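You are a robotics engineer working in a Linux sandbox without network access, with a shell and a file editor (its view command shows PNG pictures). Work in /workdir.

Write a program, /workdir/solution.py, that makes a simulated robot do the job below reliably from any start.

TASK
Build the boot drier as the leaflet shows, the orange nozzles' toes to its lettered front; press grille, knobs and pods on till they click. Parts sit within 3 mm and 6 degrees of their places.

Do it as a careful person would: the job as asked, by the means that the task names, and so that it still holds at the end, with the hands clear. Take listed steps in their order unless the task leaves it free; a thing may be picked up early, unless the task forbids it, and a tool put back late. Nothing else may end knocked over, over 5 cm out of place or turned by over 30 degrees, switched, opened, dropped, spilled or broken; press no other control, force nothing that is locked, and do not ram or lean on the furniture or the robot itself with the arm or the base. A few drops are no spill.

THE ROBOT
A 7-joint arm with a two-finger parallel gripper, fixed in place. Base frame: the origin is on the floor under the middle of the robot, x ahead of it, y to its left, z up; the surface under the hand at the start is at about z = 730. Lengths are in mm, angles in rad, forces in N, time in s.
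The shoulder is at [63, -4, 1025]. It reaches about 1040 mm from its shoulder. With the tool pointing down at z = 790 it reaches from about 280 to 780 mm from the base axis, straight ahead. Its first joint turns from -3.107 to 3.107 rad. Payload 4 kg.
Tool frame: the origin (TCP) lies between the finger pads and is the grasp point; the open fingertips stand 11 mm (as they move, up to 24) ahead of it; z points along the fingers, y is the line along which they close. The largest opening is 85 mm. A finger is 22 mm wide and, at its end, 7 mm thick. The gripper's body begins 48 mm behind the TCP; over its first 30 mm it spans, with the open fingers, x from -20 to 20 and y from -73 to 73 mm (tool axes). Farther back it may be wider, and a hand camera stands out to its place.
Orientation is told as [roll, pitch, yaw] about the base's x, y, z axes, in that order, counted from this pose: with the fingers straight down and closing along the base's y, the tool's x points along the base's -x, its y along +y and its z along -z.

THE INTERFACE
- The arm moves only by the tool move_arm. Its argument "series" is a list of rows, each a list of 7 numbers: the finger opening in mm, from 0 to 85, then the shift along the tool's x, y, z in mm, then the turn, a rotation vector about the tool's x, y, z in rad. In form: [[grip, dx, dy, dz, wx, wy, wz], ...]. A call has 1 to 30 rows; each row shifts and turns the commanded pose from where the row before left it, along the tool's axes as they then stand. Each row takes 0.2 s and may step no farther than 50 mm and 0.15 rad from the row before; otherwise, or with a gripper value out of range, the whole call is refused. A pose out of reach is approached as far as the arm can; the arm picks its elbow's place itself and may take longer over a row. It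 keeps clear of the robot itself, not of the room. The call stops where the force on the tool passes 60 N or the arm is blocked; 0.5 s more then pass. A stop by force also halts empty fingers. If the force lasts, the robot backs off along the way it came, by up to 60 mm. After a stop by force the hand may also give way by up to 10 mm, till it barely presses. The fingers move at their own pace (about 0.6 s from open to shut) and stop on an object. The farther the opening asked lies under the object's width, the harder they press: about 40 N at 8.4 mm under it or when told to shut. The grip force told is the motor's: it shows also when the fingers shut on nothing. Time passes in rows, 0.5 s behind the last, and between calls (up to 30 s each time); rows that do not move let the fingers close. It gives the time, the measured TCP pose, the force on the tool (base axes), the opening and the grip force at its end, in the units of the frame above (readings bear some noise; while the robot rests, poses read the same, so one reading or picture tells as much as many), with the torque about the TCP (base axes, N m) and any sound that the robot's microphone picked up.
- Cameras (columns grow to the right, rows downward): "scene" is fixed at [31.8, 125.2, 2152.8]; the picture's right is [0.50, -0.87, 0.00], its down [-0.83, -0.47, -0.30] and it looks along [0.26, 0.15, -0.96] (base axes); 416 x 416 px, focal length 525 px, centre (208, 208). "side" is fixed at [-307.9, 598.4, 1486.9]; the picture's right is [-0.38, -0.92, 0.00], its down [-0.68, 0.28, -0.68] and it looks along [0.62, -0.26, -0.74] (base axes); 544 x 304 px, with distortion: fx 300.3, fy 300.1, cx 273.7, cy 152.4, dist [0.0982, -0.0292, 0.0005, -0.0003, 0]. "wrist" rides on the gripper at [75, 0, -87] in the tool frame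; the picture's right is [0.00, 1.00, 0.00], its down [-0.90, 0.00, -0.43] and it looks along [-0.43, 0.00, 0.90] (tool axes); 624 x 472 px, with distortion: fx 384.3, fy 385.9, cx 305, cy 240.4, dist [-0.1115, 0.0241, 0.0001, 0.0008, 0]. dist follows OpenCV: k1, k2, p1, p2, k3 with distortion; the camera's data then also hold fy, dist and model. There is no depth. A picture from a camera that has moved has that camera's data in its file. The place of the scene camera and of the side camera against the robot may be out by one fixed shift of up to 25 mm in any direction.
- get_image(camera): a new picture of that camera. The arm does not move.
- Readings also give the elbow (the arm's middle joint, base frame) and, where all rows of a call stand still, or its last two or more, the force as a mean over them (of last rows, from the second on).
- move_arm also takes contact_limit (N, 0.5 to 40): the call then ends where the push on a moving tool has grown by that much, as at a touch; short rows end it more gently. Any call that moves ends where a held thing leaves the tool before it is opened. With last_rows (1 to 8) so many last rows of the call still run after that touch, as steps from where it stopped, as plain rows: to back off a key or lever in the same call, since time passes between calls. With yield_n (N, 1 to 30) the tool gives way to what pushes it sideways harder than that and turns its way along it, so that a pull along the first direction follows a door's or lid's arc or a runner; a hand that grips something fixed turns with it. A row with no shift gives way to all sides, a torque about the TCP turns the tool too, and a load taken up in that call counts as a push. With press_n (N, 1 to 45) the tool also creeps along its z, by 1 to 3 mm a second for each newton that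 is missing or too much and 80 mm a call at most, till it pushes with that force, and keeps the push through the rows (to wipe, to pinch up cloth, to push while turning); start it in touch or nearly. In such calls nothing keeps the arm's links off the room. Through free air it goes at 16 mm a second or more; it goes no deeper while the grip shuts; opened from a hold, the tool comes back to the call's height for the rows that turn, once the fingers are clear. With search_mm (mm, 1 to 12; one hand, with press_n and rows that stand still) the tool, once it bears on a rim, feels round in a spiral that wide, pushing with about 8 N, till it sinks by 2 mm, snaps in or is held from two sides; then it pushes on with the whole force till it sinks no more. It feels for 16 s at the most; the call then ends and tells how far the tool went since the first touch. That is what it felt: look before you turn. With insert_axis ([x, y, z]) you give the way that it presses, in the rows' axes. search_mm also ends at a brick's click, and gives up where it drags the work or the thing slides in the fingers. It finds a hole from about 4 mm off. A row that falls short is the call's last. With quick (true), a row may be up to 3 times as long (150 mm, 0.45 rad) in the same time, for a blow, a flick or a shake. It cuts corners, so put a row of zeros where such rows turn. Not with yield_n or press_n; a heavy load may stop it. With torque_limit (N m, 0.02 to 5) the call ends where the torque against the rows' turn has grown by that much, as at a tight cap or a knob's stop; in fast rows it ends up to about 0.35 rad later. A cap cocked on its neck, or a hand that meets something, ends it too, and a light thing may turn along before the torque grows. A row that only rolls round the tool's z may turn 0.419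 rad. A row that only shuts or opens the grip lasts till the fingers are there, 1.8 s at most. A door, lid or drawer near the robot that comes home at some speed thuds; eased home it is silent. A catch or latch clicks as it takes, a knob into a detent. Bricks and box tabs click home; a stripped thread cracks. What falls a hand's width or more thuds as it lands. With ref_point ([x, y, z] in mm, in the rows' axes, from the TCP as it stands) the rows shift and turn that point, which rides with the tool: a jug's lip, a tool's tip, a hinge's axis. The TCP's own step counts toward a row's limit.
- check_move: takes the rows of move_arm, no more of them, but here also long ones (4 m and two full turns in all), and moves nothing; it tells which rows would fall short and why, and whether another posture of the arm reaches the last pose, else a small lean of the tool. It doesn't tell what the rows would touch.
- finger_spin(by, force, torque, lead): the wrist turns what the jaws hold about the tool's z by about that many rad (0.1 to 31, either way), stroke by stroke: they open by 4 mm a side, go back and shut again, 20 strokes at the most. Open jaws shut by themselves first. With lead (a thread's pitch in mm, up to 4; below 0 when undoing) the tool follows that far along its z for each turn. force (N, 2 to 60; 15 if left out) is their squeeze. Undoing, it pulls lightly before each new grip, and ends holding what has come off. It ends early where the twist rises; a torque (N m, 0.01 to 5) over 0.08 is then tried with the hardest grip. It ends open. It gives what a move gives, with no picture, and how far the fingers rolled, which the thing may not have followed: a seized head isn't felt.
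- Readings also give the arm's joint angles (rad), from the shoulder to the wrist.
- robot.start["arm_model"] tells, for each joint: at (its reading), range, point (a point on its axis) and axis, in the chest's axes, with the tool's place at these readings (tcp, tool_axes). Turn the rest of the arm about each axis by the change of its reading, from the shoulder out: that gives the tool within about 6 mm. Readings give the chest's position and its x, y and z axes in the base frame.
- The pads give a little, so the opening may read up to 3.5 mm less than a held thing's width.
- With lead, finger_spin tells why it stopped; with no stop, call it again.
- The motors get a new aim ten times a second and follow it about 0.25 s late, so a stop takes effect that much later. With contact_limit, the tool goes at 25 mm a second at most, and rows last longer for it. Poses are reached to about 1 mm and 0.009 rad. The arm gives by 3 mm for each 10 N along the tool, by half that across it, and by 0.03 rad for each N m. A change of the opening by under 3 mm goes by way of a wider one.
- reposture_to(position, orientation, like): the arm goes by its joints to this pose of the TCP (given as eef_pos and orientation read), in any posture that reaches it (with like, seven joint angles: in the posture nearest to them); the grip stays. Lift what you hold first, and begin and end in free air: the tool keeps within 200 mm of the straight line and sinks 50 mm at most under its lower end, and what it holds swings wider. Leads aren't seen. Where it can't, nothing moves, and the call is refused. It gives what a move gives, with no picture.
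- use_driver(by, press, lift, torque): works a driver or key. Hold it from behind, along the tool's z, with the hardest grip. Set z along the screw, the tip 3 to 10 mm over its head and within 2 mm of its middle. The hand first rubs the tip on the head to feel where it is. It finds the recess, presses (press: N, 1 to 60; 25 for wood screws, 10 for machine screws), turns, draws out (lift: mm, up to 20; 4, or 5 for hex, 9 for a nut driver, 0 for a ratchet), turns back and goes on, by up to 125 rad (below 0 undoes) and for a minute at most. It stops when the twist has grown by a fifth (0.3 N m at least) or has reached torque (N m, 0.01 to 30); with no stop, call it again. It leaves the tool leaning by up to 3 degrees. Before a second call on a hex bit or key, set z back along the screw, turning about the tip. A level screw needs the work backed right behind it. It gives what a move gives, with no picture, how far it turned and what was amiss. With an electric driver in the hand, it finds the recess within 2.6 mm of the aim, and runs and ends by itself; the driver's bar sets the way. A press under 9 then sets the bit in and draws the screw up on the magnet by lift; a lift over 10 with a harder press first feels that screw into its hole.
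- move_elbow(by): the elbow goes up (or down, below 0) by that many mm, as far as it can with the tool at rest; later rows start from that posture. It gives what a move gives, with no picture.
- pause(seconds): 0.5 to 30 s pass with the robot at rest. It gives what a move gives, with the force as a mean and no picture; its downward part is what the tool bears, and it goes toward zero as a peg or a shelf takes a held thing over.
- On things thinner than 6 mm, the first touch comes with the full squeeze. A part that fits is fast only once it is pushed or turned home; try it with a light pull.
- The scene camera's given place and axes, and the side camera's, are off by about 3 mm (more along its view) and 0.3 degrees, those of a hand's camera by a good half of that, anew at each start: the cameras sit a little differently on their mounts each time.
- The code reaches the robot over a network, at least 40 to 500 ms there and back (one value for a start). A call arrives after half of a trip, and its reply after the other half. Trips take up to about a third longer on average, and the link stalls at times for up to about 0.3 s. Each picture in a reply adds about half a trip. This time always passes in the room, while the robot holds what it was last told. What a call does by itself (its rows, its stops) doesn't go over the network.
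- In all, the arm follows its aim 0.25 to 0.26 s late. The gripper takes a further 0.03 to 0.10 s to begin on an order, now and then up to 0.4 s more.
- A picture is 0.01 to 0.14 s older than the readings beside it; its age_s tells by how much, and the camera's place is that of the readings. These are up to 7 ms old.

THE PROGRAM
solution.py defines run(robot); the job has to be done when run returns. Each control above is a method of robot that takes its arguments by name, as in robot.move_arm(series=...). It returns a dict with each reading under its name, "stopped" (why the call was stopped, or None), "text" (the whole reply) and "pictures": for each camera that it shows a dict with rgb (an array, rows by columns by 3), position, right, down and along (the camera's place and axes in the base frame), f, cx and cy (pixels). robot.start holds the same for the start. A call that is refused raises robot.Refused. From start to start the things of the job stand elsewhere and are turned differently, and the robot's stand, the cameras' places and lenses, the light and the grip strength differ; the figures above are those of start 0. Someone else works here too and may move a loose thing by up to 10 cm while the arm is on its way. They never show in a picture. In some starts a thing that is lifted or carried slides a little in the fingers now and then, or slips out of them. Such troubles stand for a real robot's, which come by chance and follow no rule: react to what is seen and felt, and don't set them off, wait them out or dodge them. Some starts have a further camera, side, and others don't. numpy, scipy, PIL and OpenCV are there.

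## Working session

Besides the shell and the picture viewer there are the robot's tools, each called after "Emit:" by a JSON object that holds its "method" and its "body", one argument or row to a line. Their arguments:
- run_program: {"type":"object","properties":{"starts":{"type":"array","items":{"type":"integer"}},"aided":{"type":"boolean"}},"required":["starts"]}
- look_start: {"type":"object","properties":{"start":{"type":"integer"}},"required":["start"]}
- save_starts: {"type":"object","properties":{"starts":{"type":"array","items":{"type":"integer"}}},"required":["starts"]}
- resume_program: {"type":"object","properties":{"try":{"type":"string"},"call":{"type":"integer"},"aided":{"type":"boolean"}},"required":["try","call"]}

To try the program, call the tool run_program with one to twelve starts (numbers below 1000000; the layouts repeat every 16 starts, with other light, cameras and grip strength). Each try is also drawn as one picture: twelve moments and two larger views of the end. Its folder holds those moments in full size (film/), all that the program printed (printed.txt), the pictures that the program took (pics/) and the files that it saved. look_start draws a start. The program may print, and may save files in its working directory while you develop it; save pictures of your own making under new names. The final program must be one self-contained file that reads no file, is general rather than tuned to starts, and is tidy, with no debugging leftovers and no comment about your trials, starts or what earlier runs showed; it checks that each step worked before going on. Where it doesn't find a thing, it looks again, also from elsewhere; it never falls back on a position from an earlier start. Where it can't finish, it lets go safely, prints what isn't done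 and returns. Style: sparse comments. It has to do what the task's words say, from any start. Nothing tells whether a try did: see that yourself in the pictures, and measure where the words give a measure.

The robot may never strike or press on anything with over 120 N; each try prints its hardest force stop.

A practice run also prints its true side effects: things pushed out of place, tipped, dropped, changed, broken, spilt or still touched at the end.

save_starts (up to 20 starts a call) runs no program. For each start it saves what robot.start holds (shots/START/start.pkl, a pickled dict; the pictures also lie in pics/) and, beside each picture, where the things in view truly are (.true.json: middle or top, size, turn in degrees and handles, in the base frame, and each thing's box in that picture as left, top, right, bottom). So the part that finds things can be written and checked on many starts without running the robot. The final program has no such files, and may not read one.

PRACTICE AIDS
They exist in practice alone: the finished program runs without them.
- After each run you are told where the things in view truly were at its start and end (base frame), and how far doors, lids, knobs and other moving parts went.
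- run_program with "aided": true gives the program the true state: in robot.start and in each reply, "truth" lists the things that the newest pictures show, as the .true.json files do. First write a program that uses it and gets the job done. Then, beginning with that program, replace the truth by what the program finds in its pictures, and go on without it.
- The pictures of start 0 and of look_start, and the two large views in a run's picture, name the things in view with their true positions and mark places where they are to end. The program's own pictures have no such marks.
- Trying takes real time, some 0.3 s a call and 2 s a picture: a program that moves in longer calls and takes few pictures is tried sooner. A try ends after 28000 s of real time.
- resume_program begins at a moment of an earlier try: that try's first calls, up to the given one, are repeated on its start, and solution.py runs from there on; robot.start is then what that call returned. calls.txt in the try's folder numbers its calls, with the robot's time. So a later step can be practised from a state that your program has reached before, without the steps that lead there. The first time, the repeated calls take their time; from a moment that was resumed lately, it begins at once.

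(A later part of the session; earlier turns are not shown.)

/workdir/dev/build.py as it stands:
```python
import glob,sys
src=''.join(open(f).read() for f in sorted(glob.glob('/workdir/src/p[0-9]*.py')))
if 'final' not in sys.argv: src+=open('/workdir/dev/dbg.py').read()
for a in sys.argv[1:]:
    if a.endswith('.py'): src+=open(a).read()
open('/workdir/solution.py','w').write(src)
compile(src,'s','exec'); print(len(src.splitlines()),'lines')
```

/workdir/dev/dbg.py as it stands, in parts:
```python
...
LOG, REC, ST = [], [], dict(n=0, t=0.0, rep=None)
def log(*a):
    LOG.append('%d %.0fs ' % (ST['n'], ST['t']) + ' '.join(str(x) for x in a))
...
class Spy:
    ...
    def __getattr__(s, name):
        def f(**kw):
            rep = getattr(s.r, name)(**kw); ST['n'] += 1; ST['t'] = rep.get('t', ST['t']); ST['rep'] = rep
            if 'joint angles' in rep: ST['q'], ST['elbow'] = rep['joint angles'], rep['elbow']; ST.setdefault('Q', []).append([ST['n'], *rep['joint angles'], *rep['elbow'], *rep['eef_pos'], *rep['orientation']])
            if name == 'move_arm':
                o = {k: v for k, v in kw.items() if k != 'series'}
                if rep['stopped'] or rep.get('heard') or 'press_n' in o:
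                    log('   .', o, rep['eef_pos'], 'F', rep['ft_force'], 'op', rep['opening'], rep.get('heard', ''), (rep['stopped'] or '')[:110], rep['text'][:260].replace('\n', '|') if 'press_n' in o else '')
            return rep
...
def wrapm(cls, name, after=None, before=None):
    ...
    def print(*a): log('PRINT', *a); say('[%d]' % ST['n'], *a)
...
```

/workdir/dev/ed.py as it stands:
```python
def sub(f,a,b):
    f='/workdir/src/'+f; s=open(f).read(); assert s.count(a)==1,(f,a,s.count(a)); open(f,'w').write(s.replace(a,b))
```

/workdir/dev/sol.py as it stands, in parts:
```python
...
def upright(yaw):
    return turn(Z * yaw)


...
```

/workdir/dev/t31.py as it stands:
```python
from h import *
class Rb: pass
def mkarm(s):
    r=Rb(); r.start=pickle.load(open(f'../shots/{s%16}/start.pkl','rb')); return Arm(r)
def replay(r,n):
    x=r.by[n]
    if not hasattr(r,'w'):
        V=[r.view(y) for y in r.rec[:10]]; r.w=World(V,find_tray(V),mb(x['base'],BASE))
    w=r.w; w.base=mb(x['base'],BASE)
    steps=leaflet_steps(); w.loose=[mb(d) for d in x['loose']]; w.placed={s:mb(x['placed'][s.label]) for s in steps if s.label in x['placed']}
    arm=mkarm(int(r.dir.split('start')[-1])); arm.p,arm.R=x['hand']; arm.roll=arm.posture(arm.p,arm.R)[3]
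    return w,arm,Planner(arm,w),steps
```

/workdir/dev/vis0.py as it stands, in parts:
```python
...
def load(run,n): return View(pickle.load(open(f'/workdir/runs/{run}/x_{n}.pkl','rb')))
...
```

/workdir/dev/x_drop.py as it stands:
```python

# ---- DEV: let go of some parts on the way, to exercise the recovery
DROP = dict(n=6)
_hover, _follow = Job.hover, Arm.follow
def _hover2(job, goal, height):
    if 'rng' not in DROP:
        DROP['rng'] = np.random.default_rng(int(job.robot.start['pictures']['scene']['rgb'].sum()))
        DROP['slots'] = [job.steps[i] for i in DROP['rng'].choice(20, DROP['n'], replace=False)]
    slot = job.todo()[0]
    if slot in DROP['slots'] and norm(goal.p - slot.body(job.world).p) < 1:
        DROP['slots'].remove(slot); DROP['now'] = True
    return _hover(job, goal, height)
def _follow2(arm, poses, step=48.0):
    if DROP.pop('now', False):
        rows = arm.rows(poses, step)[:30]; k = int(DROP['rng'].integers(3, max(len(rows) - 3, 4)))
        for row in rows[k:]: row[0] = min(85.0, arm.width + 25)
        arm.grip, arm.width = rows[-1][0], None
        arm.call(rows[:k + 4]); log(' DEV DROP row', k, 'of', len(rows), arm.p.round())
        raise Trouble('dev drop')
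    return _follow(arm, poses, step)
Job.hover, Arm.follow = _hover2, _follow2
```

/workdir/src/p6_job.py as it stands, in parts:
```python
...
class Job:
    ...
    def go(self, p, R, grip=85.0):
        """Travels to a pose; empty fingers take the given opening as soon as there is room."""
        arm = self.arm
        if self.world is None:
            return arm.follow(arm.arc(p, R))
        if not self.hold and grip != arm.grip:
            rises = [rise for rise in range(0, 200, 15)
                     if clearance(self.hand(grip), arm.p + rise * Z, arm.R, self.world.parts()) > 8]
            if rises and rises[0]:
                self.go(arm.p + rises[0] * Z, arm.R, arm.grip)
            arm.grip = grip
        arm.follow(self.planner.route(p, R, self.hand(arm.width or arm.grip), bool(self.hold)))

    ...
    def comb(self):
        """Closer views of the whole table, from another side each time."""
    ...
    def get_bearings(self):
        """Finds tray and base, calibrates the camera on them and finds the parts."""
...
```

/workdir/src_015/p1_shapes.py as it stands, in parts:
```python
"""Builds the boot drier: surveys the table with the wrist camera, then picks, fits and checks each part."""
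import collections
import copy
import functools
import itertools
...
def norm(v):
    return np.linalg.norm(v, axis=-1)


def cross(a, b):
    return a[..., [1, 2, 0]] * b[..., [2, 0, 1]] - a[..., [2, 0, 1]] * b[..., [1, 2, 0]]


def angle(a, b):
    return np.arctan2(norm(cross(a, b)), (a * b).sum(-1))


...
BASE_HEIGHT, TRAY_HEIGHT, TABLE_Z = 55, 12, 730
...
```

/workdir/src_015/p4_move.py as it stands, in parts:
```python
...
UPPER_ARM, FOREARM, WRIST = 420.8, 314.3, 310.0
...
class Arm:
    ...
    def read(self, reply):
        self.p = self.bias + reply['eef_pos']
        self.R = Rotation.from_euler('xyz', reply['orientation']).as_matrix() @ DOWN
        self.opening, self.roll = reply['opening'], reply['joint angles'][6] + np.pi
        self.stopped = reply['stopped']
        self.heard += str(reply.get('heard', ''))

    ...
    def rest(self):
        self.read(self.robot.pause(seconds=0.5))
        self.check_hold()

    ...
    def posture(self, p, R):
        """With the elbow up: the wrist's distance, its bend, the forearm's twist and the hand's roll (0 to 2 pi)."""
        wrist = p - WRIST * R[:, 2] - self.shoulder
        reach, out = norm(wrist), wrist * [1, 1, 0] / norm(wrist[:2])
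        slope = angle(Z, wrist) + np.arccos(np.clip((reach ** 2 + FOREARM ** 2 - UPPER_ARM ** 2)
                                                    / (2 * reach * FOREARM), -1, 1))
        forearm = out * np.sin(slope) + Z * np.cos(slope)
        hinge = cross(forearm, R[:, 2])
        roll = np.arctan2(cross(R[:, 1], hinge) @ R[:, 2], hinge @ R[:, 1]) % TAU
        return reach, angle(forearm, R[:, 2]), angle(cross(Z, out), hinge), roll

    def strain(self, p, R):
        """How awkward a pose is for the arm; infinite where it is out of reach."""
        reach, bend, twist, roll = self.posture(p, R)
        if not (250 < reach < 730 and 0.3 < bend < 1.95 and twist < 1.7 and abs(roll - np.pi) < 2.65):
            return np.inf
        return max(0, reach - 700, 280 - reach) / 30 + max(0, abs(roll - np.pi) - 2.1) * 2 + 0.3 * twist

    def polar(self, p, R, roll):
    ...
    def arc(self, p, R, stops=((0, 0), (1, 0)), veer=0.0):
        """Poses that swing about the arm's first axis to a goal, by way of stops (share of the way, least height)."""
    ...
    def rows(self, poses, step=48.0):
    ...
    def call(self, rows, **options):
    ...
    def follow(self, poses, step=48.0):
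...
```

```bash
cd /workdir/dev; python - <<'E'
from ed import sub
sub('p1_shapes.py',"import collections\n","import collections\nimport contextlib\n")
sub('p4_move.py',"""        self.opening, self.roll = reply['opening'], reply['joint angles'][6] + np.pi
        self.stopped = reply['stopped']
""","""        self.opening, self.roll = reply['opening'], reply['joint angles'][6] + np.pi
        self.reply, self.stopped = reply, reply['stopped']
""")
sub('p4_move.py','''        """With the elbow up: the wrist's distance, its bend, the forearm's twist and the hand's roll (0 to 2 pi)."""
''','''        """With the elbow up: the wrist's distance and bend, the forearm's twist, the hand's roll, the elbow's lead."""
''')
sub('p4_move.py',"""        return reach, angle(forearm, R[:, 2]), angle(cross(Z, out), hinge), roll
""","""        return reach, angle(forearm, R[:, 2]), angle(cross(Z, out), hinge), roll, (wrist - FOREARM * forearm) @ out
""")
sub('p4_move.py',"""        reach, bend, twist, roll = self.posture(p, R)
""","""        reach, bend, twist, roll, lead = self.posture(p, R)
""")
sub('p4_move.py',"""        return max(0, reach - 700, 280 - reach) / 30 + max(0, abs(roll - np.pi) - 2.1) * 2 + 0.3 * twist
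""",'''        return max(0, reach - 700, 280 - reach, 60 - lead) / 30 + max(0, abs(roll - np.pi) - 2.1) * 2 + 0.3 * twist

    def straighten(self):
        """Raises an elbow that has drifted aside, and brings back a shoulder that has turned over."""
        azimuth = self.azimuth(self.p - WRIST * self.R[:, 2])
        lead, aside, _ = (self.reply['elbow'] - self.shoulder) @ upright(azimuth)
        with contextlib.suppress(self.robot.Refused):
            if lead > 60 and self.reply['joint angles'][1] < 0:
                self.call(self.rows([(self.p + max(0, TABLE_Z + 370 - self.p[2]) * Z, self.R)]))
                self.rest()
                like = [float(q) for q in (azimuth, 0.6, 0, 1.2, 0, 1.4, self.posture(self.p, self.R)[3] - np.pi)]
                self.read(self.robot.reposture_to(position=self.reply['eef_pos'],
                                                  orientation=self.reply['orientation'], like=like))
            elif abs(aside) > 125:
                self.read(self.robot.move_elbow(by=200))
''')
sub('p6_job.py',"""        arm = self.arm
        if self.world is None:
            return arm.follow(arm.arc(p, R))
""","""        arm = self.arm
        arm.straighten()
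        if self.world is None:
            return arm.follow(arm.arc(p, R))
""")
s=open('dbg.py').read()
s=s.replace("            if name == 'move_arm':\n","            if name in ('move_elbow', 'reposture_to'): log('  ', name.upper(), rep['joint angles'], rep['stopped'])\n            if name == 'move_arm':\n")
open('dbg.py','w').write(s)
E
cd ..; awk 'length>120 {print FILENAME": "FNR": "length}' src/*.py
cat > dev/x_probe.py <<'E'

def _q(v, job):
    q = np.array(ST['q']); e = np.array(ST['elbow']) - job.arm.shoulder
    w = job.arm.p - WRIST * job.arm.R[:, 2] - job.arm.shoulder
    log('Q', q.round(2), 'az%.2f' % np.arctan2(w[1], w[0]), 'side%.0f' % (e @ cross(Z, w) / norm(w[:2])), 'wr', int(norm(w[:2])), int(w[2]))
wrapm(Job, 'look', _q)
def _work(job):
    job.get_bearings()
    for k in range(5):
        job.comb()
Job.work = _work
E
python dev/build.py dev/x_probe.py
```

```text
1937 lines
```

Emit:
{"method": "resume_program", "body": {
  "try": "015_start46",
  "call": 716
}}

```text
start 46: the program ran to its end; ended at 1579 s after 424 calls; force stops 0; side effects: airer knob0 on the floor; picture: runs/023_start46/film.png
truly, at the start (base frame, mm): black riser pipe middle [611.0, 239.0, 789.0], turned -90.0 degrees; drip cup middle [340.0, 50.0, 750.0], turned -1.0 degrees; black riser pipe middle [611.0, 379.0, 789.0], turned -90.0 degrees; drip cup middle [325.0, 127.0, 750.0], turned 94.0 degrees; grey extension pipe middle [611.0, 309.0, 779.0], turned -90.0 degrees; boot nozzle middle [477.0, 382.0, 775.0], turned -90.0 degrees; cone nozzle middle [524.0, 305.0, 783.0], turned -90.0 degrees; black riser pipe middle [422.0, -31.0, 789.0], turned -109.0 degrees; drip cup middle [382.0, -166.0, 750.0], turned 28.0 degrees; black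 riser pipe middle [394.0, -482.0, 777.0], turned -167.0 degrees; drip cup middle [309.0, -476.0, 738.0], turned -90.0 degrees; grey extension pipe middle [464.0, -314.0, 779.0], turned 116.0 degrees; boot nozzle middle [573.0, -469.0, 763.0], turned 106.0 degrees; cone nozzle middle [547.0, -322.0, 783.0], turned 63.0 degrees; air filter middle [425.0, 171.0, 751.0], turned 77.0 degrees; scent pod middle [542.0, 252.0, 758.0], turned -163.0 degrees
truly, at the end (base frame, mm): black riser pipe middle [611.0, 239.0, 789.0], turned -90.0 degrees; drip cup middle [340.0, 50.0, 750.0], turned -1.0 degrees; black riser pipe middle [611.0, 379.0, 789.0], turned -90.0 degrees; drip cup middle [325.0, 127.0, 750.0], turned 94.0 degrees; grey extension pipe middle [611.0, 309.0, 779.0], turned -90.0 degrees; boot nozzle middle [477.0, 382.0, 775.0], turned -90.0 degrees; cone nozzle middle [524.0, 305.0, 783.0], turned -90.0 degrees; black riser pipe middle [422.0, -31.0, 789.0], turned -109.0 degrees; drip cup middle [382.0, -166.0, 750.0], turned 28.0 degrees; black riser pipe middle [394.0, -482.0, 777.0], turned -167.0 degrees; drip cup middle [309.0, -476.0, 738.0], turned -90.0 degrees; grey extension pipe middle [464.0, -314.0, 779.0], turned 116.0 degrees; boot nozzle middle [573.0, -469.0, 763.0], turned 106.0 degrees; cone nozzle middle [547.0, -322.0, 783.0], turned 63.0 degrees; air filter middle [425.0, 171.0, 751.0], turned 77.0 degrees; scent pod middle [542.0, 252.0, 758.0], turned -163.0 degrees
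[424] Not done: blue knob, red knob, filter, left pod, right pod, grille, rear left riser, rear right riser, front left riser, front right riser, rear left cup, rear right cup, front left cup, front right cup, left extension, right extension, left cone, right cone, left boot, right boot.
calls 424 sim 1579 cpu 16
```

```bash
cd /workdir; grep -vE " Q " runs/023_start46/log.txt | cut -c1-170; grep " Q " runs/023_start46/log.txt | sed 's/.*side//' | cut -d' ' -f1 | tr '\n' ' '; python -c "
import pickle,numpy as np
q=pickle.load(open('runs/023_start46/q.pkl','rb'))[5:]; print(q[:,1:8].min(0),q[:,1:8].max(0))"
```

```text
4 1030s    REPOSTURE_TO [0.71, 0.572, 0.199, 1.405, -0.119, 1.164, -1.932] None
34 1070s  COMB
41 1091s    MOVE_ELBOW [0.323, 0.499, -0.358, 1.824, -0.293, 1.009, 2.061] None
98 1158s stock 19 of 20 []
98 1158s bearings eye [ 0.68  1.21 -1.7   2.68  3.7  -0.96] bias [0.72 0.2  0.01] base  p[550.7  -4.  797.7] lean0.0 yaw-90.0 sc0.00
98 1158s  COMB
162 1238s  COMB
226 1315s  COMB
291 1401s  COMB
355 1482s  COMB
376 1520s    MOVE_ELBOW [-0.449, 0.34, 0.752, 2.025, -0.298, 0.89, -2.225] None
424 1579s PRINT Not done: blue knob, red knob, filter, left pod, right pod, grille, rear left riser, rear right riser, front left riser, front right riser, rear left cup,
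49 37 34 23 13 -58 -56 -47 -40 -27 -123 -133 -26 -2 25 51 110 114 88 31 15 9 -26 -23 47 58 60 66 73 83 73 115 85 60 104 111 101 86 93 87 100 45 22 70 62 43 9 39 46 41 20 57 0 4 -3 -33 -22 -1 13 8 13 -0 -25 -22 -18 -16 1 8 -5 -18 -22 -12 12 -113 -100 32 38 87 75 120 104 83 69 61 49 55 56 35 51 63 52 52 31 34 -14 -8 -11 2 19 36 50 24 33 61 20 9 41 21 -6 5 15 48 9 26 27 -40 -27 -20 -16 9 200 84 80 50 53 -98 -116 -123 -78 -71 -68 -82 -120 -117 -103 -71 [-1.117  0.103 -0.845  0.319 -0.894  0.454 -2.225] [1.508 1.182 1.452 2.283 0.538 1.747 2.621]
```

```bash
cd /workdir; python dev/build.py dev/x_drop.py; rm -rf src_024; cp -r src src_024; cd dev; (timeout 3000 python sim.py 0 300 > sim_out.txt 2>&1 &)
```

```text
1947 lines
```

Emit:
{"method": "run_program", "body": {
  "starts": [100,101,102,103,104,105,106,107],
  "aided": true
}}

```text
start 100: the program ran to its end; ended at 2064 s after 1372 calls; force stops 0; side effects: none; picture: runs/024_start100/film.png
truly, at the start (base frame, mm): black riser pipe middle [334.0, 672.0, 789.0], turned -45.0 degrees; drip cup middle [230.0, 450.0, 750.0], turned -144.0 degrees; black riser pipe middle [235.0, 771.0, 789.0], turned -45.0 degrees; drip cup middle [53.0, 583.0, 750.0], turned -45.0 degrees; grey extension pipe middle [284.0, 721.0, 779.0], turned -45.0 degrees; boot nozzle middle [138.0, 678.0, 775.0], turned -45.0 degrees; cone nozzle middle [226.0, 657.0, 783.0], turned -45.0 degrees; black riser pipe middle [531.0, 148.0, 789.0], turned 138.0 degrees; drip cup middle [444.0, 263.0, 750.0], turned 41.0 degrees; black riser pipe middle [558.0, 224.0, 789.0], turned 161.0 degrees; drip cup middle [559.0, 73.0, 750.0], turned 77.0 degrees; grey extension pipe middle [670.0, 202.0, 779.0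], turned -64.0 degrees; boot nozzle middle [685.0, 131.0, 775.0], turned -45.0 degrees; cone nozzle middle [622.0, 260.0, 783.0], turned 162.0 degrees; air filter middle [337.0, 379.0, 751.0], turned 22.0 degrees; scent pod middle [168.0, 419.0, 758.0], turned -162.0 degrees
truly, at the end (base frame, mm): black riser pipe middle [547.0, 441.0, 844.0], turned 30.0 degrees; drip cup middle [448.0, 539.0, 831.0], turned 28.0 degrees; black riser pipe middle [527.0, 329.0, 844.0], turned -7.0 degrees; drip cup middle [336.0, 520.0, 831.0], turned 127.0 degrees; grey extension pipe middle [547.0, 441.0, 909.0], turned -9.0 degrees; boot nozzle middle [539.0, 433.0, 960.0], turned -45.0 degrees; cone nozzle middle [527.0, 329.0, 913.0], turned -97.0 degrees; black riser pipe middle [336.0, 520.0, 844.0], turned 11.0 degrees; drip cup middle [528.0, 329.0, 831.0], turned -4.0 degrees; black riser pipe middle [447.0, 540.0, 844.0], turned 18.0 degrees; drip cup middle [546.0, 440.0, 831.0], turned -37.0 degrees; grey extension pipe middle [447.0, 539.0, 909.0], turned -73.0 degrees; boot nozzle middle [439.0, 530.0, 960.0], turned -45.0 degrees; cone nozzle middle [336.0, 519.0, 913.0], turned 30.0 degrees; air filter middle [464.0, 456.0, 806.0], turned 97.0 degrees; scent pod middle [400.0, 597.0, 813.0], turned -162.0 degrees
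[152] right pod: dev drop
[368] rear left cup: dev drop
[548] front right cup: no cup is to be seen
[643] front right cup: no cup is to be seen
[738] front right cup: no cup is to be seen
[854] front right cup: dev drop
[924] left extension: dev drop
[1106] right cone: dev drop
[1171] left boot: dev drop
[1254] right boot: the arm fell short
[1372] The boot drier is built.
calls 1372 sim 2064 cpu 124

start 101: the program ran to its end; ended at 1861 s after 1039 calls; force stops 0; side effects: none; picture: runs/024_start101/film.png
truly, at the start (base frame, mm): black riser pipe middle [542.0, 184.0, 789.0], turned 167.0 degrees; drip cup middle [254.0, 164.0, 750.0], turned 143.0 degrees; black riser pipe middle [561.0, 329.0, 789.0], turned -90.0 degrees; drip cup middle [269.0, 23.0, 750.0], turned -62.0 degrees; grey extension pipe middle [561.0, 259.0, 779.0], turned -90.0 degrees; boot nozzle middle [427.0, 332.0, 775.0], turned -90.0 degrees; cone nozzle middle [474.0, 255.0, 783.0], turned -90.0 degrees; black riser pipe middle [575.0, -415.0, 789.0], turned -76.0 degrees; drip cup middle [373.0, -531.0, 738.0], turned 150.0 degrees; black riser pipe middle [549.0, -522.0, 777.0], turned -68.0 degrees; drip cup middle [335.0, -224.0, 750.0], turned -104.0 degrees; grey extension pipe middle [344.0, -365.0, 779.0], turned -126.0 degrees; boot nozzle middle [468.0, -448.0, 775.0], turned 163.0 degrees; cone nozzle middle [474.0, -365.0, 783.0], turned -90.0 degrees; air filter middle [360.0, 76.0, 751.0], turned 89.0 degrees; scent pod middle [450.0, 193.0, 758.0], turned 103.0 degrees
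truly, at the end (base frame, mm): black riser pipe middle [455.0, 80.0, 844.0], turned -80.0 degrees; drip cup middle [456.0, 79.0, 831.0], turned -77.0 degrees; black riser pipe middle [548.0, -124.0, 844.0], turned 83.0 degrees; drip cup middle [548.0, -124.0, 831.0], turned 141.0 degrees; grey extension pipe middle [549.0, 15.0, 909.0], turned 83.0 degrees; boot nozzle middle [535.0, -125.0, 960.0], turned -90.0 degrees; cone nozzle middle [455.0, -189.0, 913.0], turned 23.0 degrees; black riser pipe middle [548.0, 15.0, 844.0], turned 96.0 degrees; drip cup middle [455.0, -189.0, 831.0], turned -38.0 degrees; black riser pipe middle [455.0, -189.0, 844.0], turned 25.0 degrees; drip cup middle [548.0, 15.0, 831.0], turned 65.0 degrees; grey extension pipe middle [547.0, -125.0, 909.0], turned 136.0 degrees; boot nozzle middle [537.0, 15.0, 960.0], turned -90.0 degrees; cone nozzle middle [455.0, 80.0, 913.0], turned -99.0 degrees; air filter middle [500.0, -55.0, 806.0], turned 127.0 degrees; scent pod middle [555.0, 90.0, 813.0], turned -69.0 degrees
[211] rear left riser: dev drop
[300] front left riser: dev drop
[535] rear right cup: dev drop
[622] front left cup: dev drop
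[768] left cone: dev drop
[855] left boot: dev drop
[1039] The boot drier is built.
calls 1039 sim 1861 cpu 124

start 102: the program ran to its end; ended at 1653 s after 905 calls; force stops 0; side effects: none; picture: runs/024_start102/film.png
truly, at the start (base frame, mm): black riser pipe middle [334.0, 601.0, 789.0], turned -45.0 degrees; drip cup middle [188.0, 412.0, 750.0], turned -158.0 degrees; black riser pipe middle [235.0, 700.0, 789.0], turned -45.0 degrees; drip cup middle [53.0, 513.0, 750.0], turned -45.0 degrees; grey extension pipe middle [266.0, 527.0, 779.0], turned 37.0 degrees; boot nozzle middle [138.0, 607.0, 775.0], turned -45.0 degrees; cone nozzle middle [226.0, 586.0, 783.0], turned -45.0 degrees; black riser pipe middle [757.0, 137.0, 789.0], turned -21.0 degrees; drip cup middle [337.0, 212.0, 750.0], turned -164.0 degrees; black riser pipe middle [503.0, 100.0, 789.0], turned -57.0 degrees; drip cup middle [561.0, 62.0, 750.0], turned 140.0 degrees; grey extension pipe middle [846.0, 107.0, 767.0], turned -6.0 degrees; boot nozzle middle [747.0, 27.0, 763.0], turned -124.0 degrees; cone nozzle middle [689.0, 111.0, 783.0], turned -94.0 degrees; air filter middle [231.0, 477.0, 751.0], turned 83.0 degrees; scent pod middle [252.0, 360.0, 758.0], turned 50.0 degrees
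truly, at the end (base frame, mm): black riser pipe middle [447.0, 469.0, 844.0], turned 142.0 degrees; drip cup middle [546.0, 370.0, 831.0], turned -155.0 degrees; black riser pipe middle [336.0, 450.0, 844.0], turned -41.0 degrees; drip cup middle [527.0, 259.0, 831.0], turned -82.0 degrees; grey extension pipe middle [448.0, 469.0, 909.0], turned 165.0 degrees; boot nozzle middle [439.0, 461.0, 960.0], turned -45.0 degrees; cone nozzle middle [336.0, 450.0, 913.0], turned 112.0 degrees; black riser pipe middle [546.0, 370.0, 844.0], turned -119.0 degrees; drip cup middle [446.0, 468.0, 831.0], turned -22.0 degrees; black riser pipe middle [526.0, 259.0, 844.0], turned -66.0 degrees; drip cup middle [335.0, 450.0, 831.0], turned -3.0 degrees; grey extension pipe middle [547.0, 370.0, 909.0], turned 144.0 degrees; boot nozzle middle [539.0, 361.0, 960.0], turned -45.0 degrees; cone nozzle middle [526.0, 259.0, 913.0], turned 64.0 degrees; air filter middle [463.0, 386.0, 806.0], turned -136.0 degrees; scent pod middle [399.0, 527.0, 813.0], turned -123.0 degrees
[77] red knob: dev drop
[213] grille: the fingers missed the grille
[308] rear right riser: dev drop
[384] front left riser: dev drop
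[487] front right riser: dev drop
[584] rear right cup: dev drop
[680] front right cup: dev drop
[905] The boot drier is built.
calls 905 sim 1653 cpu 94

start 103: the program ran to its end; ended at 3854 s after 2283 calls; force stops 0; side effects: none; picture: runs/024_start103/film.png
truly, at the start (base frame, mm): black riser pipe middle [204.0, 443.0, 789.0], turned 120.0 degrees; drip cup middle [264.0, 368.0, 750.0], turned -140.0 degrees; black riser pipe middle [301.0, 650.0, 789.0], turned 34.0 degrees; drip cup middle [53.0, 583.0, 750.0], turned -45.0 degrees; grey extension pipe middle [284.0, 721.0, 779.0], turned -45.0 degrees; boot nozzle middle [138.0, 678.0, 775.0], turned -45.0 degrees; cone nozzle middle [226.0, 657.0, 783.0], turned -45.0 degrees; black riser pipe middle [472.0, 158.0, 789.0], turned -128.0 degrees; drip cup middle [357.0, 285.0, 750.0], turned 11.0 degrees; black riser pipe middle [826.0, 154.0, 777.0], turned -42.0 degrees; drip cup middle [570.0, 154.0, 750.0], turned -51.0 degrees; grey extension pipe middle [851.0, 317.0, 749.0], turned -45.0 degrees; boot nozzle middle [740.0, 80.0, 763.0], turned -89.0 degrees; cone nozzle middle [646.0, 219.0, 783.0], turned 120.0 degrees; air filter middle [199.0, 523.0, 751.0], turned 138.0 degrees; scent pod middle [275.0, 607.0, 758.0], turned -45.0 degrees
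truly, at the end (base frame, mm): black riser pipe middle [547.0, 441.0, 844.0], turned -67.0 degrees; drip cup middle [547.0, 442.0, 831.0], turned -162.0 degrees; black riser pipe middle [448.0, 540.0, 844.0], turned -34.0 degrees; drip cup middle [528.0, 330.0, 831.0], turned 82.0 degrees; grey extension pipe middle [448.0, 541.0, 909.0], turned -172.0 degrees; boot nozzle middle [440.0, 532.0, 960.0], turned -45.0 degrees; cone nozzle middle [337.0, 521.0, 913.0], turned -52.0 degrees; black riser pipe middle [336.0, 520.0, 844.0], turned 97.0 degrees; drip cup middle [449.0, 540.0, 831.0], turned 6.0 degrees; black riser pipe middle [527.0, 329.0, 844.0], turned 170.0 degrees; drip cup middle [337.0, 521.0, 831.0], turned 143.0 degrees; grey extension pipe middle [547.0, 441.0, 909.0], turned -49.0 degrees; boot nozzle middle [639.0, 190.0, 773.0], turned 101.0 degrees; cone nozzle middle [527.0, 329.0, 913.0], turned -115.0 degrees; air filter middle [464.0, 457.0, 806.0], turned 151.0 degrees; scent pod middle [605.0, 393.0, 813.0], turned 23.0 degrees
[67] red knob: dev drop
[207] filter: dev drop
[439] front right riser: it slipped out of the fingers
[505] rear left cup: dev drop
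[771] right extension: dev drop
[873] left cone: dev drop
[935] right cone: the cone is not where it was
[1042] right cone: the cone is not where it was
[1136] right cone: no cone is to be seen
[1231] right cone: no cone is to be seen
[1382] right boot: dev drop
[1423] right boot: the boot is not where it was
[1518] right boot: no boot is to be seen
[1617] right boot: no boot is to be seen
[1711] right boot: no boot is to be seen
[1806] right boot: no boot is to be seen
[1904] right boot: no boot is to be seen
[1998] right boot: no boot is to be seen
[2093] right boot: no boot is to be seen
[2187] right boot: no boot is to be seen
[2281] Stopped: too many setbacks
[2283] Not done: right boot.
calls 2283 sim 3854 cpu 425

start 104: the program ran to its end; ended at 1390 s after 833 calls; force stops 0; side effects: none; picture: runs/024_start104/film.png
truly, at the start (base frame, mm): black riser pipe middle [298.0, 636.0, 789.0], turned -45.0 degrees; drip cup middle [103.0, 400.0, 750.0], turned 114.0 degrees; black riser pipe middle [199.0, 735.0, 789.0], turned -45.0 degrees; drip cup middle [18.0, 548.0, 750.0], turned -45.0 degrees; grey extension pipe middle [252.0, 565.0, 779.0], turned -35.0 degrees; boot nozzle middle [103.0, 642.0, 775.0], turned -45.0 degrees; cone nozzle middle [190.0, 622.0, 783.0], turned -45.0 degrees; black riser pipe middle [590.0, 247.0, 789.0], turned 122.0 degrees; drip cup middle [334.0, 195.0, 750.0], turned -135.0 degrees; black riser pipe middle [785.0, 115.0, 777.0], turned 101.0 degrees; drip cup middle [524.0, 52.0, 750.0], turned 90.0 degrees; grey extension pipe middle [833.0, 262.0, 748.0], turned 142.0 degrees; boot nozzle middle [650.0, 96.0, 775.0], turned -45.0 degrees; cone nozzle middle [629.0, 183.0, 783.0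], turned -45.0 degrees; air filter middle [196.0, 456.0, 751.0], turned 140.0 degrees; scent pod middle [311.0, 352.0, 758.0], turned -114.0 degrees
truly, at the end (base frame, mm): black riser pipe middle [549.0, 480.0, 748.0], turned 44.0 degrees; drip cup middle [103.0, 400.0, 750.0], turned 114.0 degrees; black riser pipe middle [512.0, 406.0, 844.0], turned 45.0 degrees; drip cup middle [18.0, 548.0, 750.0], turned -45.0 degrees; grey extension pipe middle [252.0, 565.0, 779.0], turned -35.0 degrees; boot nozzle middle [103.0, 642.0, 775.0], turned -45.0 degrees; cone nozzle middle [190.0, 622.0, 783.0], turned -45.0 degrees; black riser pipe middle [412.0, 505.0, 844.0], turned 130.0 degrees; drip cup middle [334.0, 195.0, 750.0], turned -135.0 degrees; black riser pipe middle [301.0, 484.0, 844.0], turned 63.0 degrees; drip cup middle [524.0, 52.0, 750.0], turned 90.0 degrees; grey extension pipe middle [833.0, 262.0, 748.0], turned 142.0 degrees; boot nozzle middle [650.0, 96.0, 775.0], turned -45.0 degrees; cone nozzle middle [629.0, 183.0, 783.0], turned -45.0 degrees; air filter middle [428.0, 421.0, 806.0], turned 133.0 degrees; scent pod middle [364.0, 562.0, 813.0], turned -174.0 degrees
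[74] red knob: dev drop
[295] rear left riser: dev drop
[371] rear right riser: dev drop
[481] front right riser: the riser is out of reach
[551] front right riser: the riser is out of reach
[591] front right riser: the riser is out of reach
[631] front right riser: the riser is out of reach
[671] front right riser: the riser is out of reach
[711] front right riser: the riser is out of reach
[751] front right riser: the riser is out of reach
[791] front right riser: the riser is out of reach
[831] front right riser: the riser is out of reach
[831] Stopped: too many setbacks
[833] Not done: front right riser, rear left cup, rear right cup, front left cup, front right cup, left extension, right extension, left cone, right cone, left boot, right boot.
calls 833 sim 1390 cpu 118

start 105: the program ran to its end; ended at 1498 s after 951 calls; force stops 0; side effects: none; picture: runs/024_start105/film.png
truly, at the start (base frame, mm): black riser pipe middle [168.0, 482.0, 789.0], turned 41.0 degrees; drip cup middle [226.0, 627.0, 750.0], turned 146.0 degrees; black riser pipe middle [164.0, 771.0, 789.0], turned -45.0 degrees; drip cup middle [-18.0, 583.0, 750.0], turned -45.0 degrees; grey extension pipe middle [214.0, 721.0, 779.0], turned -45.0 degrees; boot nozzle middle [68.0, 678.0, 775.0], turned -45.0 degrees; cone nozzle middle [155.0, 657.0, 783.0], turned -45.0 degrees; black riser pipe middle [726.0, 268.0, 789.0], turned -100.0 degrees; drip cup middle [248.0, 322.0, 750.0], turned 69.0 degrees; black riser pipe middle [513.0, 66.0, 789.0], turned 123.0 degrees; drip cup middle [742.0, 138.0, 738.0], turned -9.0 degrees; grey extension pipe middle [690.0, 351.0, 767.0], turned -6.0 degrees; boot nozzle middle [614.0, 131.0, 775.0], turned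 -45.0 degrees; cone nozzle middle [592.0, 227.0, 783.0], turned 166.0 degrees; air filter middle [140.0, 549.0, 751.0], turned -45.0 degrees; scent pod middle [214.0, 418.0, 758.0], turned -42.0 degrees
truly, at the end (base frame, mm): black riser pipe middle [377.0, 539.0, 844.0], turned 100.0 degrees; drip cup middle [226.0, 627.0, 750.0], turned 146.0 degrees; black riser pipe middle [476.0, 440.0, 844.0], turned 38.0 degrees; drip cup middle [-18.0, 583.0, 750.0], turned -45.0 degrees; grey extension pipe middle [214.0, 721.0, 779.0], turned -45.0 degrees; boot nozzle middle [68.0, 678.0, 775.0], turned -45.0 degrees; cone nozzle middle [155.0, 657.0, 783.0], turned -45.0 degrees; black riser pipe middle [558.0, 479.0, 748.0], turned 36.0 degrees; drip cup middle [248.0, 322.0, 750.0], turned 69.0 degrees; black riser pipe middle [265.0, 520.0, 844.0], turned -14.0 degrees; drip cup middle [742.0, 138.0, 738.0], turned -9.0 degrees; grey extension pipe middle [690.0, 351.0, 767.0], turned -6.0 degrees; boot nozzle middle [614.0, 131.0, 775.0], turned -45.0 degrees; cone nozzle middle [592.0, 227.0, 783.0], turned 166.0 degrees; air filter middle [392.0, 456.0, 806.0], turned -52.0 degrees; scent pod middle [329.0, 597.0, 813.0], turned -162.0 degrees
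[75] blue knob: it did not go home
[263] rear left riser: dev drop
[347] rear right riser: dev drop
[412] front left riser: dev drop
[469] front right riser: the fingers met something on the way to the riser
[518] front right riser: the fingers met something on the way to the riser
[568] front right riser: the fingers met something on the way to the riser
[618] front right riser: the fingers met something on the way to the riser
[668] front right riser: the fingers met something on the way to the riser
[718] front right riser: the fingers met something on the way to the riser
[767] front right riser: the fingers met something on the way to the riser
[816] front right riser: the fingers met something on the way to the riser
[866] front right riser: the fingers met something on the way to the riser
[916] front right riser: the fingers met something on the way to the riser
[949] Stopped: too many setbacks
[951] Not done: front right riser, rear left cup, rear right cup, front left cup, front right cup, left extension, right extension, left cone, right cone, left boot, right boot.
calls 951 sim 1498 cpu 131

start 106: the program ran to its end; ended at 2250 s after 1218 calls; force stops 0; side effects: none; picture: runs/024_start106/film.png
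truly, at the start (base frame, mm): black riser pipe middle [333.0, 261.0, 789.0], turned 178.0 degrees; drip cup middle [330.0, 121.0, 750.0], turned -60.0 degrees; black riser pipe middle [611.0, 479.0, 789.0], turned -90.0 degrees; drip cup middle [350.0, 475.0, 750.0], turned -90.0 degrees; grey extension pipe middle [611.0, 409.0, 779.0], turned -90.0 degrees; boot nozzle middle [477.0, 482.0, 775.0], turned -90.0 degrees; cone nozzle middle [524.0, 405.0, 783.0], turned -90.0 degrees; black riser pipe middle [731.0, -168.0, 748.0], turned 86.0 degrees; drip cup middle [388.0, -376.0, 738.0], turned 99.0 degrees; black riser pipe middle [408.0, -155.0, 789.0], turned 14.0 degrees; drip cup middle [315.0, -77.0, 750.0], turned -81.0 degrees; grey extension pipe middle [472.0, -436.0, 749.0], turned 174.0 degrees; boot nozzle middle [489.0, -279.0, 775.0], turned 83.0 degrees; cone nozzle middle [524.0, -215.0, 783.0], turned -90.0 degrees; air filter middle [544.0, 339.0, 751.0], turned 166.0 degrees; scent pod middle [411.0, 254.0, 758.0], turned -35.0 degrees
truly, at the end (base frame, mm): black riser pipe middle [598.0, 165.0, 844.0], turned 43.0 degrees; drip cup middle [505.0, -40.0, 831.0], turned -157.0 degrees; black riser pipe middle [506.0, 230.0, 844.0], turned 157.0 degrees; drip cup middle [597.0, 25.0, 831.0], turned 83.0 degrees; grey extension pipe middle [598.0, 165.0, 909.0], turned 90.0 degrees; boot nozzle middle [586.0, 164.0, 960.0], turned -90.0 degrees; cone nozzle middle [505.0, -40.0, 913.0], turned 38.0 degrees; black riser pipe middle [505.0, -40.0, 844.0], turned -87.0 degrees; drip cup middle [505.0, 230.0, 831.0], turned 105.0 degrees; black riser pipe middle [598.0, 25.0, 844.0], turned -144.0 degrees; drip cup middle [599.0, 165.0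, 831.0], turned -179.0 degrees; grey extension pipe middle [598.0, 25.0, 909.0], turned 74.0 degrees; boot nozzle middle [586.0, 25.0, 960.0], turned -90.0 degrees; cone nozzle middle [506.0, 230.0, 913.0], turned 143.0 degrees; air filter middle [551.0, 96.0, 806.0], turned -164.0 degrees; scent pod middle [605.0, 240.0, 813.0], turned -140.0 degrees
[43] blue knob: dev drop
[174] right pod: dev drop
[503] rear left cup: dev drop
[821] right extension: dev drop
[933] left boot: dev drop
[1066] right boot: dev drop
[1218] The boot drier is built.
calls 1218 sim 2250 cpu 134

start 107: the program ran to its end; ended at 1882 s after 995 calls; force stops 0; side effects: none; picture: runs/024_start107/film.png
truly, at the start (base frame, mm): black riser pipe middle [474.0, 360.0, 789.0], turned 85.0 degrees; drip cup middle [350.0, 27.0, 750.0], turned -159.0 degrees; black riser pipe middle [611.0, 499.0, 789.0], turned -90.0 degrees; drip cup middle [350.0, 495.0, 750.0], turned -90.0 degrees; grey extension pipe middle [611.0, 429.0, 779.0], turned -90.0 degrees; boot nozzle middle [477.0, 501.0, 775.0], turned -90.0 degrees; cone nozzle middle [524.0, 425.0, 783.0], turned -90.0 degrees; black riser pipe middle [604.0, -362.0, 777.0], turned 12.0 degrees; drip cup middle [609.0, -240.0, 750.0], turned -17.0 degrees; black riser pipe middle [469.0, -363.0, 777.0], turned -21.0 degrees; drip cup middle [378.0, -211.0, 750.0], turned -22.0 degrees; grey extension pipe middle [665.0, -363.0, 767.0], turned 165.0 degrees; boot nozzle middle [477.0, -271.0, 775.0], turned -90.0 degrees; cone nozzle middle [524.0, -195.0, 783.0], turned -90.0 degrees; air filter middle [352.0, 250.0, 751.0], turned 27.0 degrees; scent pod middle [556.0, 335.0, 758.0], turned 25.0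 degrees
truly, at the end (base frame, mm): black riser pipe middle [598.0, 185.0, 844.0], turned -64.0 degrees; drip cup middle [599.0, 185.0, 831.0], turned 74.0 degrees; black riser pipe middle [505.0, -20.0, 844.0], turned 136.0 degrees; drip cup middle [505.0, -19.0, 831.0], turned -121.0 degrees; grey extension pipe middle [598.0, 185.0, 909.0], turned 77.0 degrees; boot nozzle middle [586.0, 185.0, 960.0], turned -90.0 degrees; cone nozzle middle [505.0, -19.0, 913.0], turned 22.0 degrees; black riser pipe middle [599.0, 45.0, 844.0], turned -100.0 degrees; drip cup middle [599.0, 45.0, 831.0], turned 67.0 degrees; black riser pipe middle [505.0, 249.0, 844.0], turned -149.0 degrees; drip cup middle [505.0, 249.0, 831.0], turned -105.0 degrees; grey extension pipe middle [599.0, 45.0, 909.0], turned 68.0 degrees; boot nozzle middle [587.0, 44.0, 960.0], turned -90.0 degrees; cone nozzle middle [505.0, 249.0, 913.0], turned 127.0 degrees; air filter middle [551.0, 115.0, 806.0], turned 43.0 degrees; scent pod middle [605.0, -30.0, 813.0], turned -138.0 degrees
[65] red knob: dev drop
[162] left pod: dev drop
[330] rear right riser: dev drop
[534] rear right cup: dev drop
[629] front right cup: dev drop
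[811] right boot: dev drop
[868] right boot: stopped in row 16: the arm was blocked (forearm on something outside); the commanded pose is now the measured one
[995] The boot drier is built.
calls 995 sim 1882 cpu 99
```

```bash
cd /workdir
tail -3 dev/sim_out.txt | cut -c1-200; grep -B12 -A12 "arm was blocked" runs/024_start107/log.txt | head -40 | cut -c1-230; sed -n 1,34p runs/024_start105/log.txt | cut -c1-260
```

```text
295 left pod [-163.  100.  -44.] lean 90 ['move riser', 'move extension', 'move pod', 'NONE']
298 front right riser [206.  52. -36.] lean 93 ['drag', 'l93 c30 t15', 'l10 c14 t33', 'seat c0 t0']
{7: 1, 2: 143, 3: 127, 6: 4, 4: 20, 5: 4, 'bad': 1} max 28s [295]
842 1570s  onpost right extension 10 views d [ 0.  -0.2 -0.1] lean0.3 misfit0.05 sc0.98
842 1570s  onpost left cone 10 views d [-0.3 -1.   0.2] lean0.3 misfit0.28 sc0.98
842 1570s  onpost right cone 10 views d [0.1 0.3 0.3] lean0.3 misfit0.19 sc1.00
842 1570s  onpost right boot 10 views d [ 0.1 -1.9  3.2] lean5.6 misfit5.76 sc0.00
842 1570s stock 1 of 1 ['boot p[ 401.2 -457.3  749.8] lean89.7 yaw-166.3 sc1.00']
842 1570s == right boot
851 1605s    MOVE_ELBOW [-0.63, 0.532, 0.476, 1.838, -0.438, 0.644, -1.648] None
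854 1612s  examine boot p[ 401.2 -457.3  749.8] lean89.7 yaw-166.3 sc1.00 -> boot p[ 401.8 -456.7  749.5] lean89.9 yaw-166.0 sc1.00
854 1612s  plan boot p[ 401.8 -456.7  749.5] lean89.9 yaw-166.0 sc1.00 tilt31 beta60 op 57 roll4.3 VIA boot p[351.  430.  742.2] lean0.0 yaw-120.0 sc0.00
858 1625s  sight d [ 0.  -0.4  0. ] sc0.98
865 1638s  hold [-12.13  -0.03  24.78] vs plan [-0.01 -0.03  0.05] vs seen [ 0.3  -0.59 -0.17] rot [-0.2 -0.3  0.3] sc0.89
866 1640s  PUT DOWN boot p[351.  430.  742.2] lean0.0 yaw-120.0 sc0.00
868 1652s    . {} [373.9, 428.9, 820.9] F [0.3, 0.0, -0.2] op 38.9  stopped in row 16: the arm was blocked (forearm on something outside); the commanded pose is now the measured  
868 1652s PRINT right boot: stopped in row 16: the arm was blocked (forearm on something outside); the commanded pose is now the measured one
872 1657s  track d [0. 0. 0.] rot [-0.  0. -0.] sc0.88
872 1657s  PUT DOWN boot p[351.  430.  742.2] lean0.0 yaw-120.0 sc0.00
873 1661s    MOVE_ELBOW [0.358, 1.134, -0.298, 1.161, -0.606, 1.461, 2.351] None
876 1664s  track d [-0.  0. -0.] rot [ 0. -0. -0.] sc0.91
878 1668s    . {'contact_limit': 4} [365.4, 423.1, 764.8] F [-0.2, -0.1, 0.3] op 38.9  stopped in row 4: the force on the tool changed by as much as was asked; the commanded pose now lies on the ro 
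878 1668s  low [0.1 0.  7.9] [ 0.1  0.3 -0.2]! lean0.1
880 1672s  SURVEY
910 1725s  base 10 views as is d [0. 0. 0.] yaw 0.00 sc0.58
910 1725s  base 10 views fit d [-0.  -0.4  0. ] yaw 0.08 sc0.62
910 1725s  onpost left boot 10 views d [ 0.3 -1.2  0.4] lean0.2 misfit1.55 sc0.99
910 1725s  INSPECT left boot
919 1748s  onpost left boot 3 views d [-0.  -1.4  0.6] lean0.6 misfit1.54 sc1.00
31 39s stock 20 of 20 []
31 39s bearings eye [0.52 0.77 1.21 0.4  1.1  1.59] bias [ 0.11 -1.07 -0.16] base  p[392.6 455.  797.1] lean0.0 yaw-45.0 sc0.00
31 39s == blue knob
31 39s  plan blue knob p[700.2 210.  742. ] lean0.0 yaw0.0 sc0.96 tilt0 beta0 op 46 roll1.5 
34 51s  sight d [ 0.5  0.2 -0. ] sc0.87
41 61s  hold [-0.74  0.08 29.49] vs plan [-0.74  0.08  0.6 ] vs seen [-0.25  0.08 -0.  ] rot [ 0.1 -0.1  0.1] sc0.66
45 70s  track d [ 0. -0. -0.] rot [-0. -0.  0.] sc0.32
49 75s  low [ 1.1 -0.2 19.7] [ 1.1 -0.4 16.1] [ 0.2  1.6 14.6] [-0.6 -1.1 -3.3] lean0.1
50 77s    . {'contact_limit': 16} [384.9, 381.0, 821.0] F [-0.2, -1.0, 1.4] op 26.6  stopped in row 8: the force on the tool changed by as much as was asked; the commanded pose now lies on the ro 
50 77s  home False [-0.3 -0.8 -5.7] 
53 80s  track d [ 0. -0.  0.] rot [ 0.  0. -0.] sc0.71
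56 82s  track d [-0. -0. -0.] rot [0. 0. 0.] sc0.89
60 87s  low [-0.4 -0.3 20.7] [ 0.8 -0.4 16.1] [ 0.6 -0.7 15.2] [ 0.6 -0.3 -3. ] lean0.4
61 89s    . {'contact_limit': 16} [385.9, 381.6, 821.0] F [-0.7, 0.3, 0.9] op 26.6  stopped in row 8: the force on the tool changed by as much as was asked; the commanded pose now lies on the ro 
61 89s  home False [ 0.4 -0.2 -5.7] 
64 92s  track d [ 1.11 -0.13 -0.96] rot [ 0.1  1.2 -0. ] sc0.86
67 94s  track d [ 1.33 -0.15 -1.25] rot [ 0.   1.2 -0.1] sc0.86
71 98s  low [-0.8  0.1 19.9] [-0.   0.5 17. ] [ 0.2 -0.3 13.4] [-0.5  1.3 -2.2] lean0.4
72 101s    . {'contact_limit': 16} [385.3, 381.4, 821.3] F [0.2, -1.1, 0.9] op 26.6  stopped in row 7: the force on the tool changed by as much as was asked; the commanded pose now lies on the ro 
72 101s  home False [-0.3  1.  -3.2] 
75 104s  track d [-0.  0.  0.] rot [ 0.  0. -0.] sc0.77
75 104s PRINT blue knob: it did not go home
78 106s  track d [-0. -0. -0.] rot [-0. -0.  0.] sc0.93
78 106s  PUT DOWN blue knob p[481.8 169.  742.1] lean0.0 yaw90.0 sc0.00
82 115s  track d [-0. -0.  0.] rot [-0.  0.  0.] sc0.40
84 118s    . {'contact_limit': 4} [481.7, 169.9, 766.4] F [0.1, -0.2, 0.3] op 26.6  stopped in row 4: the force on the tool changed by as much as was asked; the commanded pose now lies on the ro 
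84 118s  low [ 0.5 -0.7  8.3] [ 0.2 -0.7 -3.1]! lean0.2
86 121s  SURVEY
87 123s    MOVE_ELBOW [0.588, 0.66, 0.354, 1.829, -0.394, 0.712, -1.567] None
117 160s  onpost blue knob 10 views d [-2.5 -1.6 -0.6] lean0.5 misfit0.98 sc0.00
117 160s stock 20 of 20 []
117 160s == blue knob
117 160s  plan blue knob p[482.6 173.6 742. ] lean0.0 yaw90.2 sc0.92 tilt0 beta0 op 46 roll4.3 
120 166s  sight d [-0.2 -0.1 -0. ] sc0.96
```

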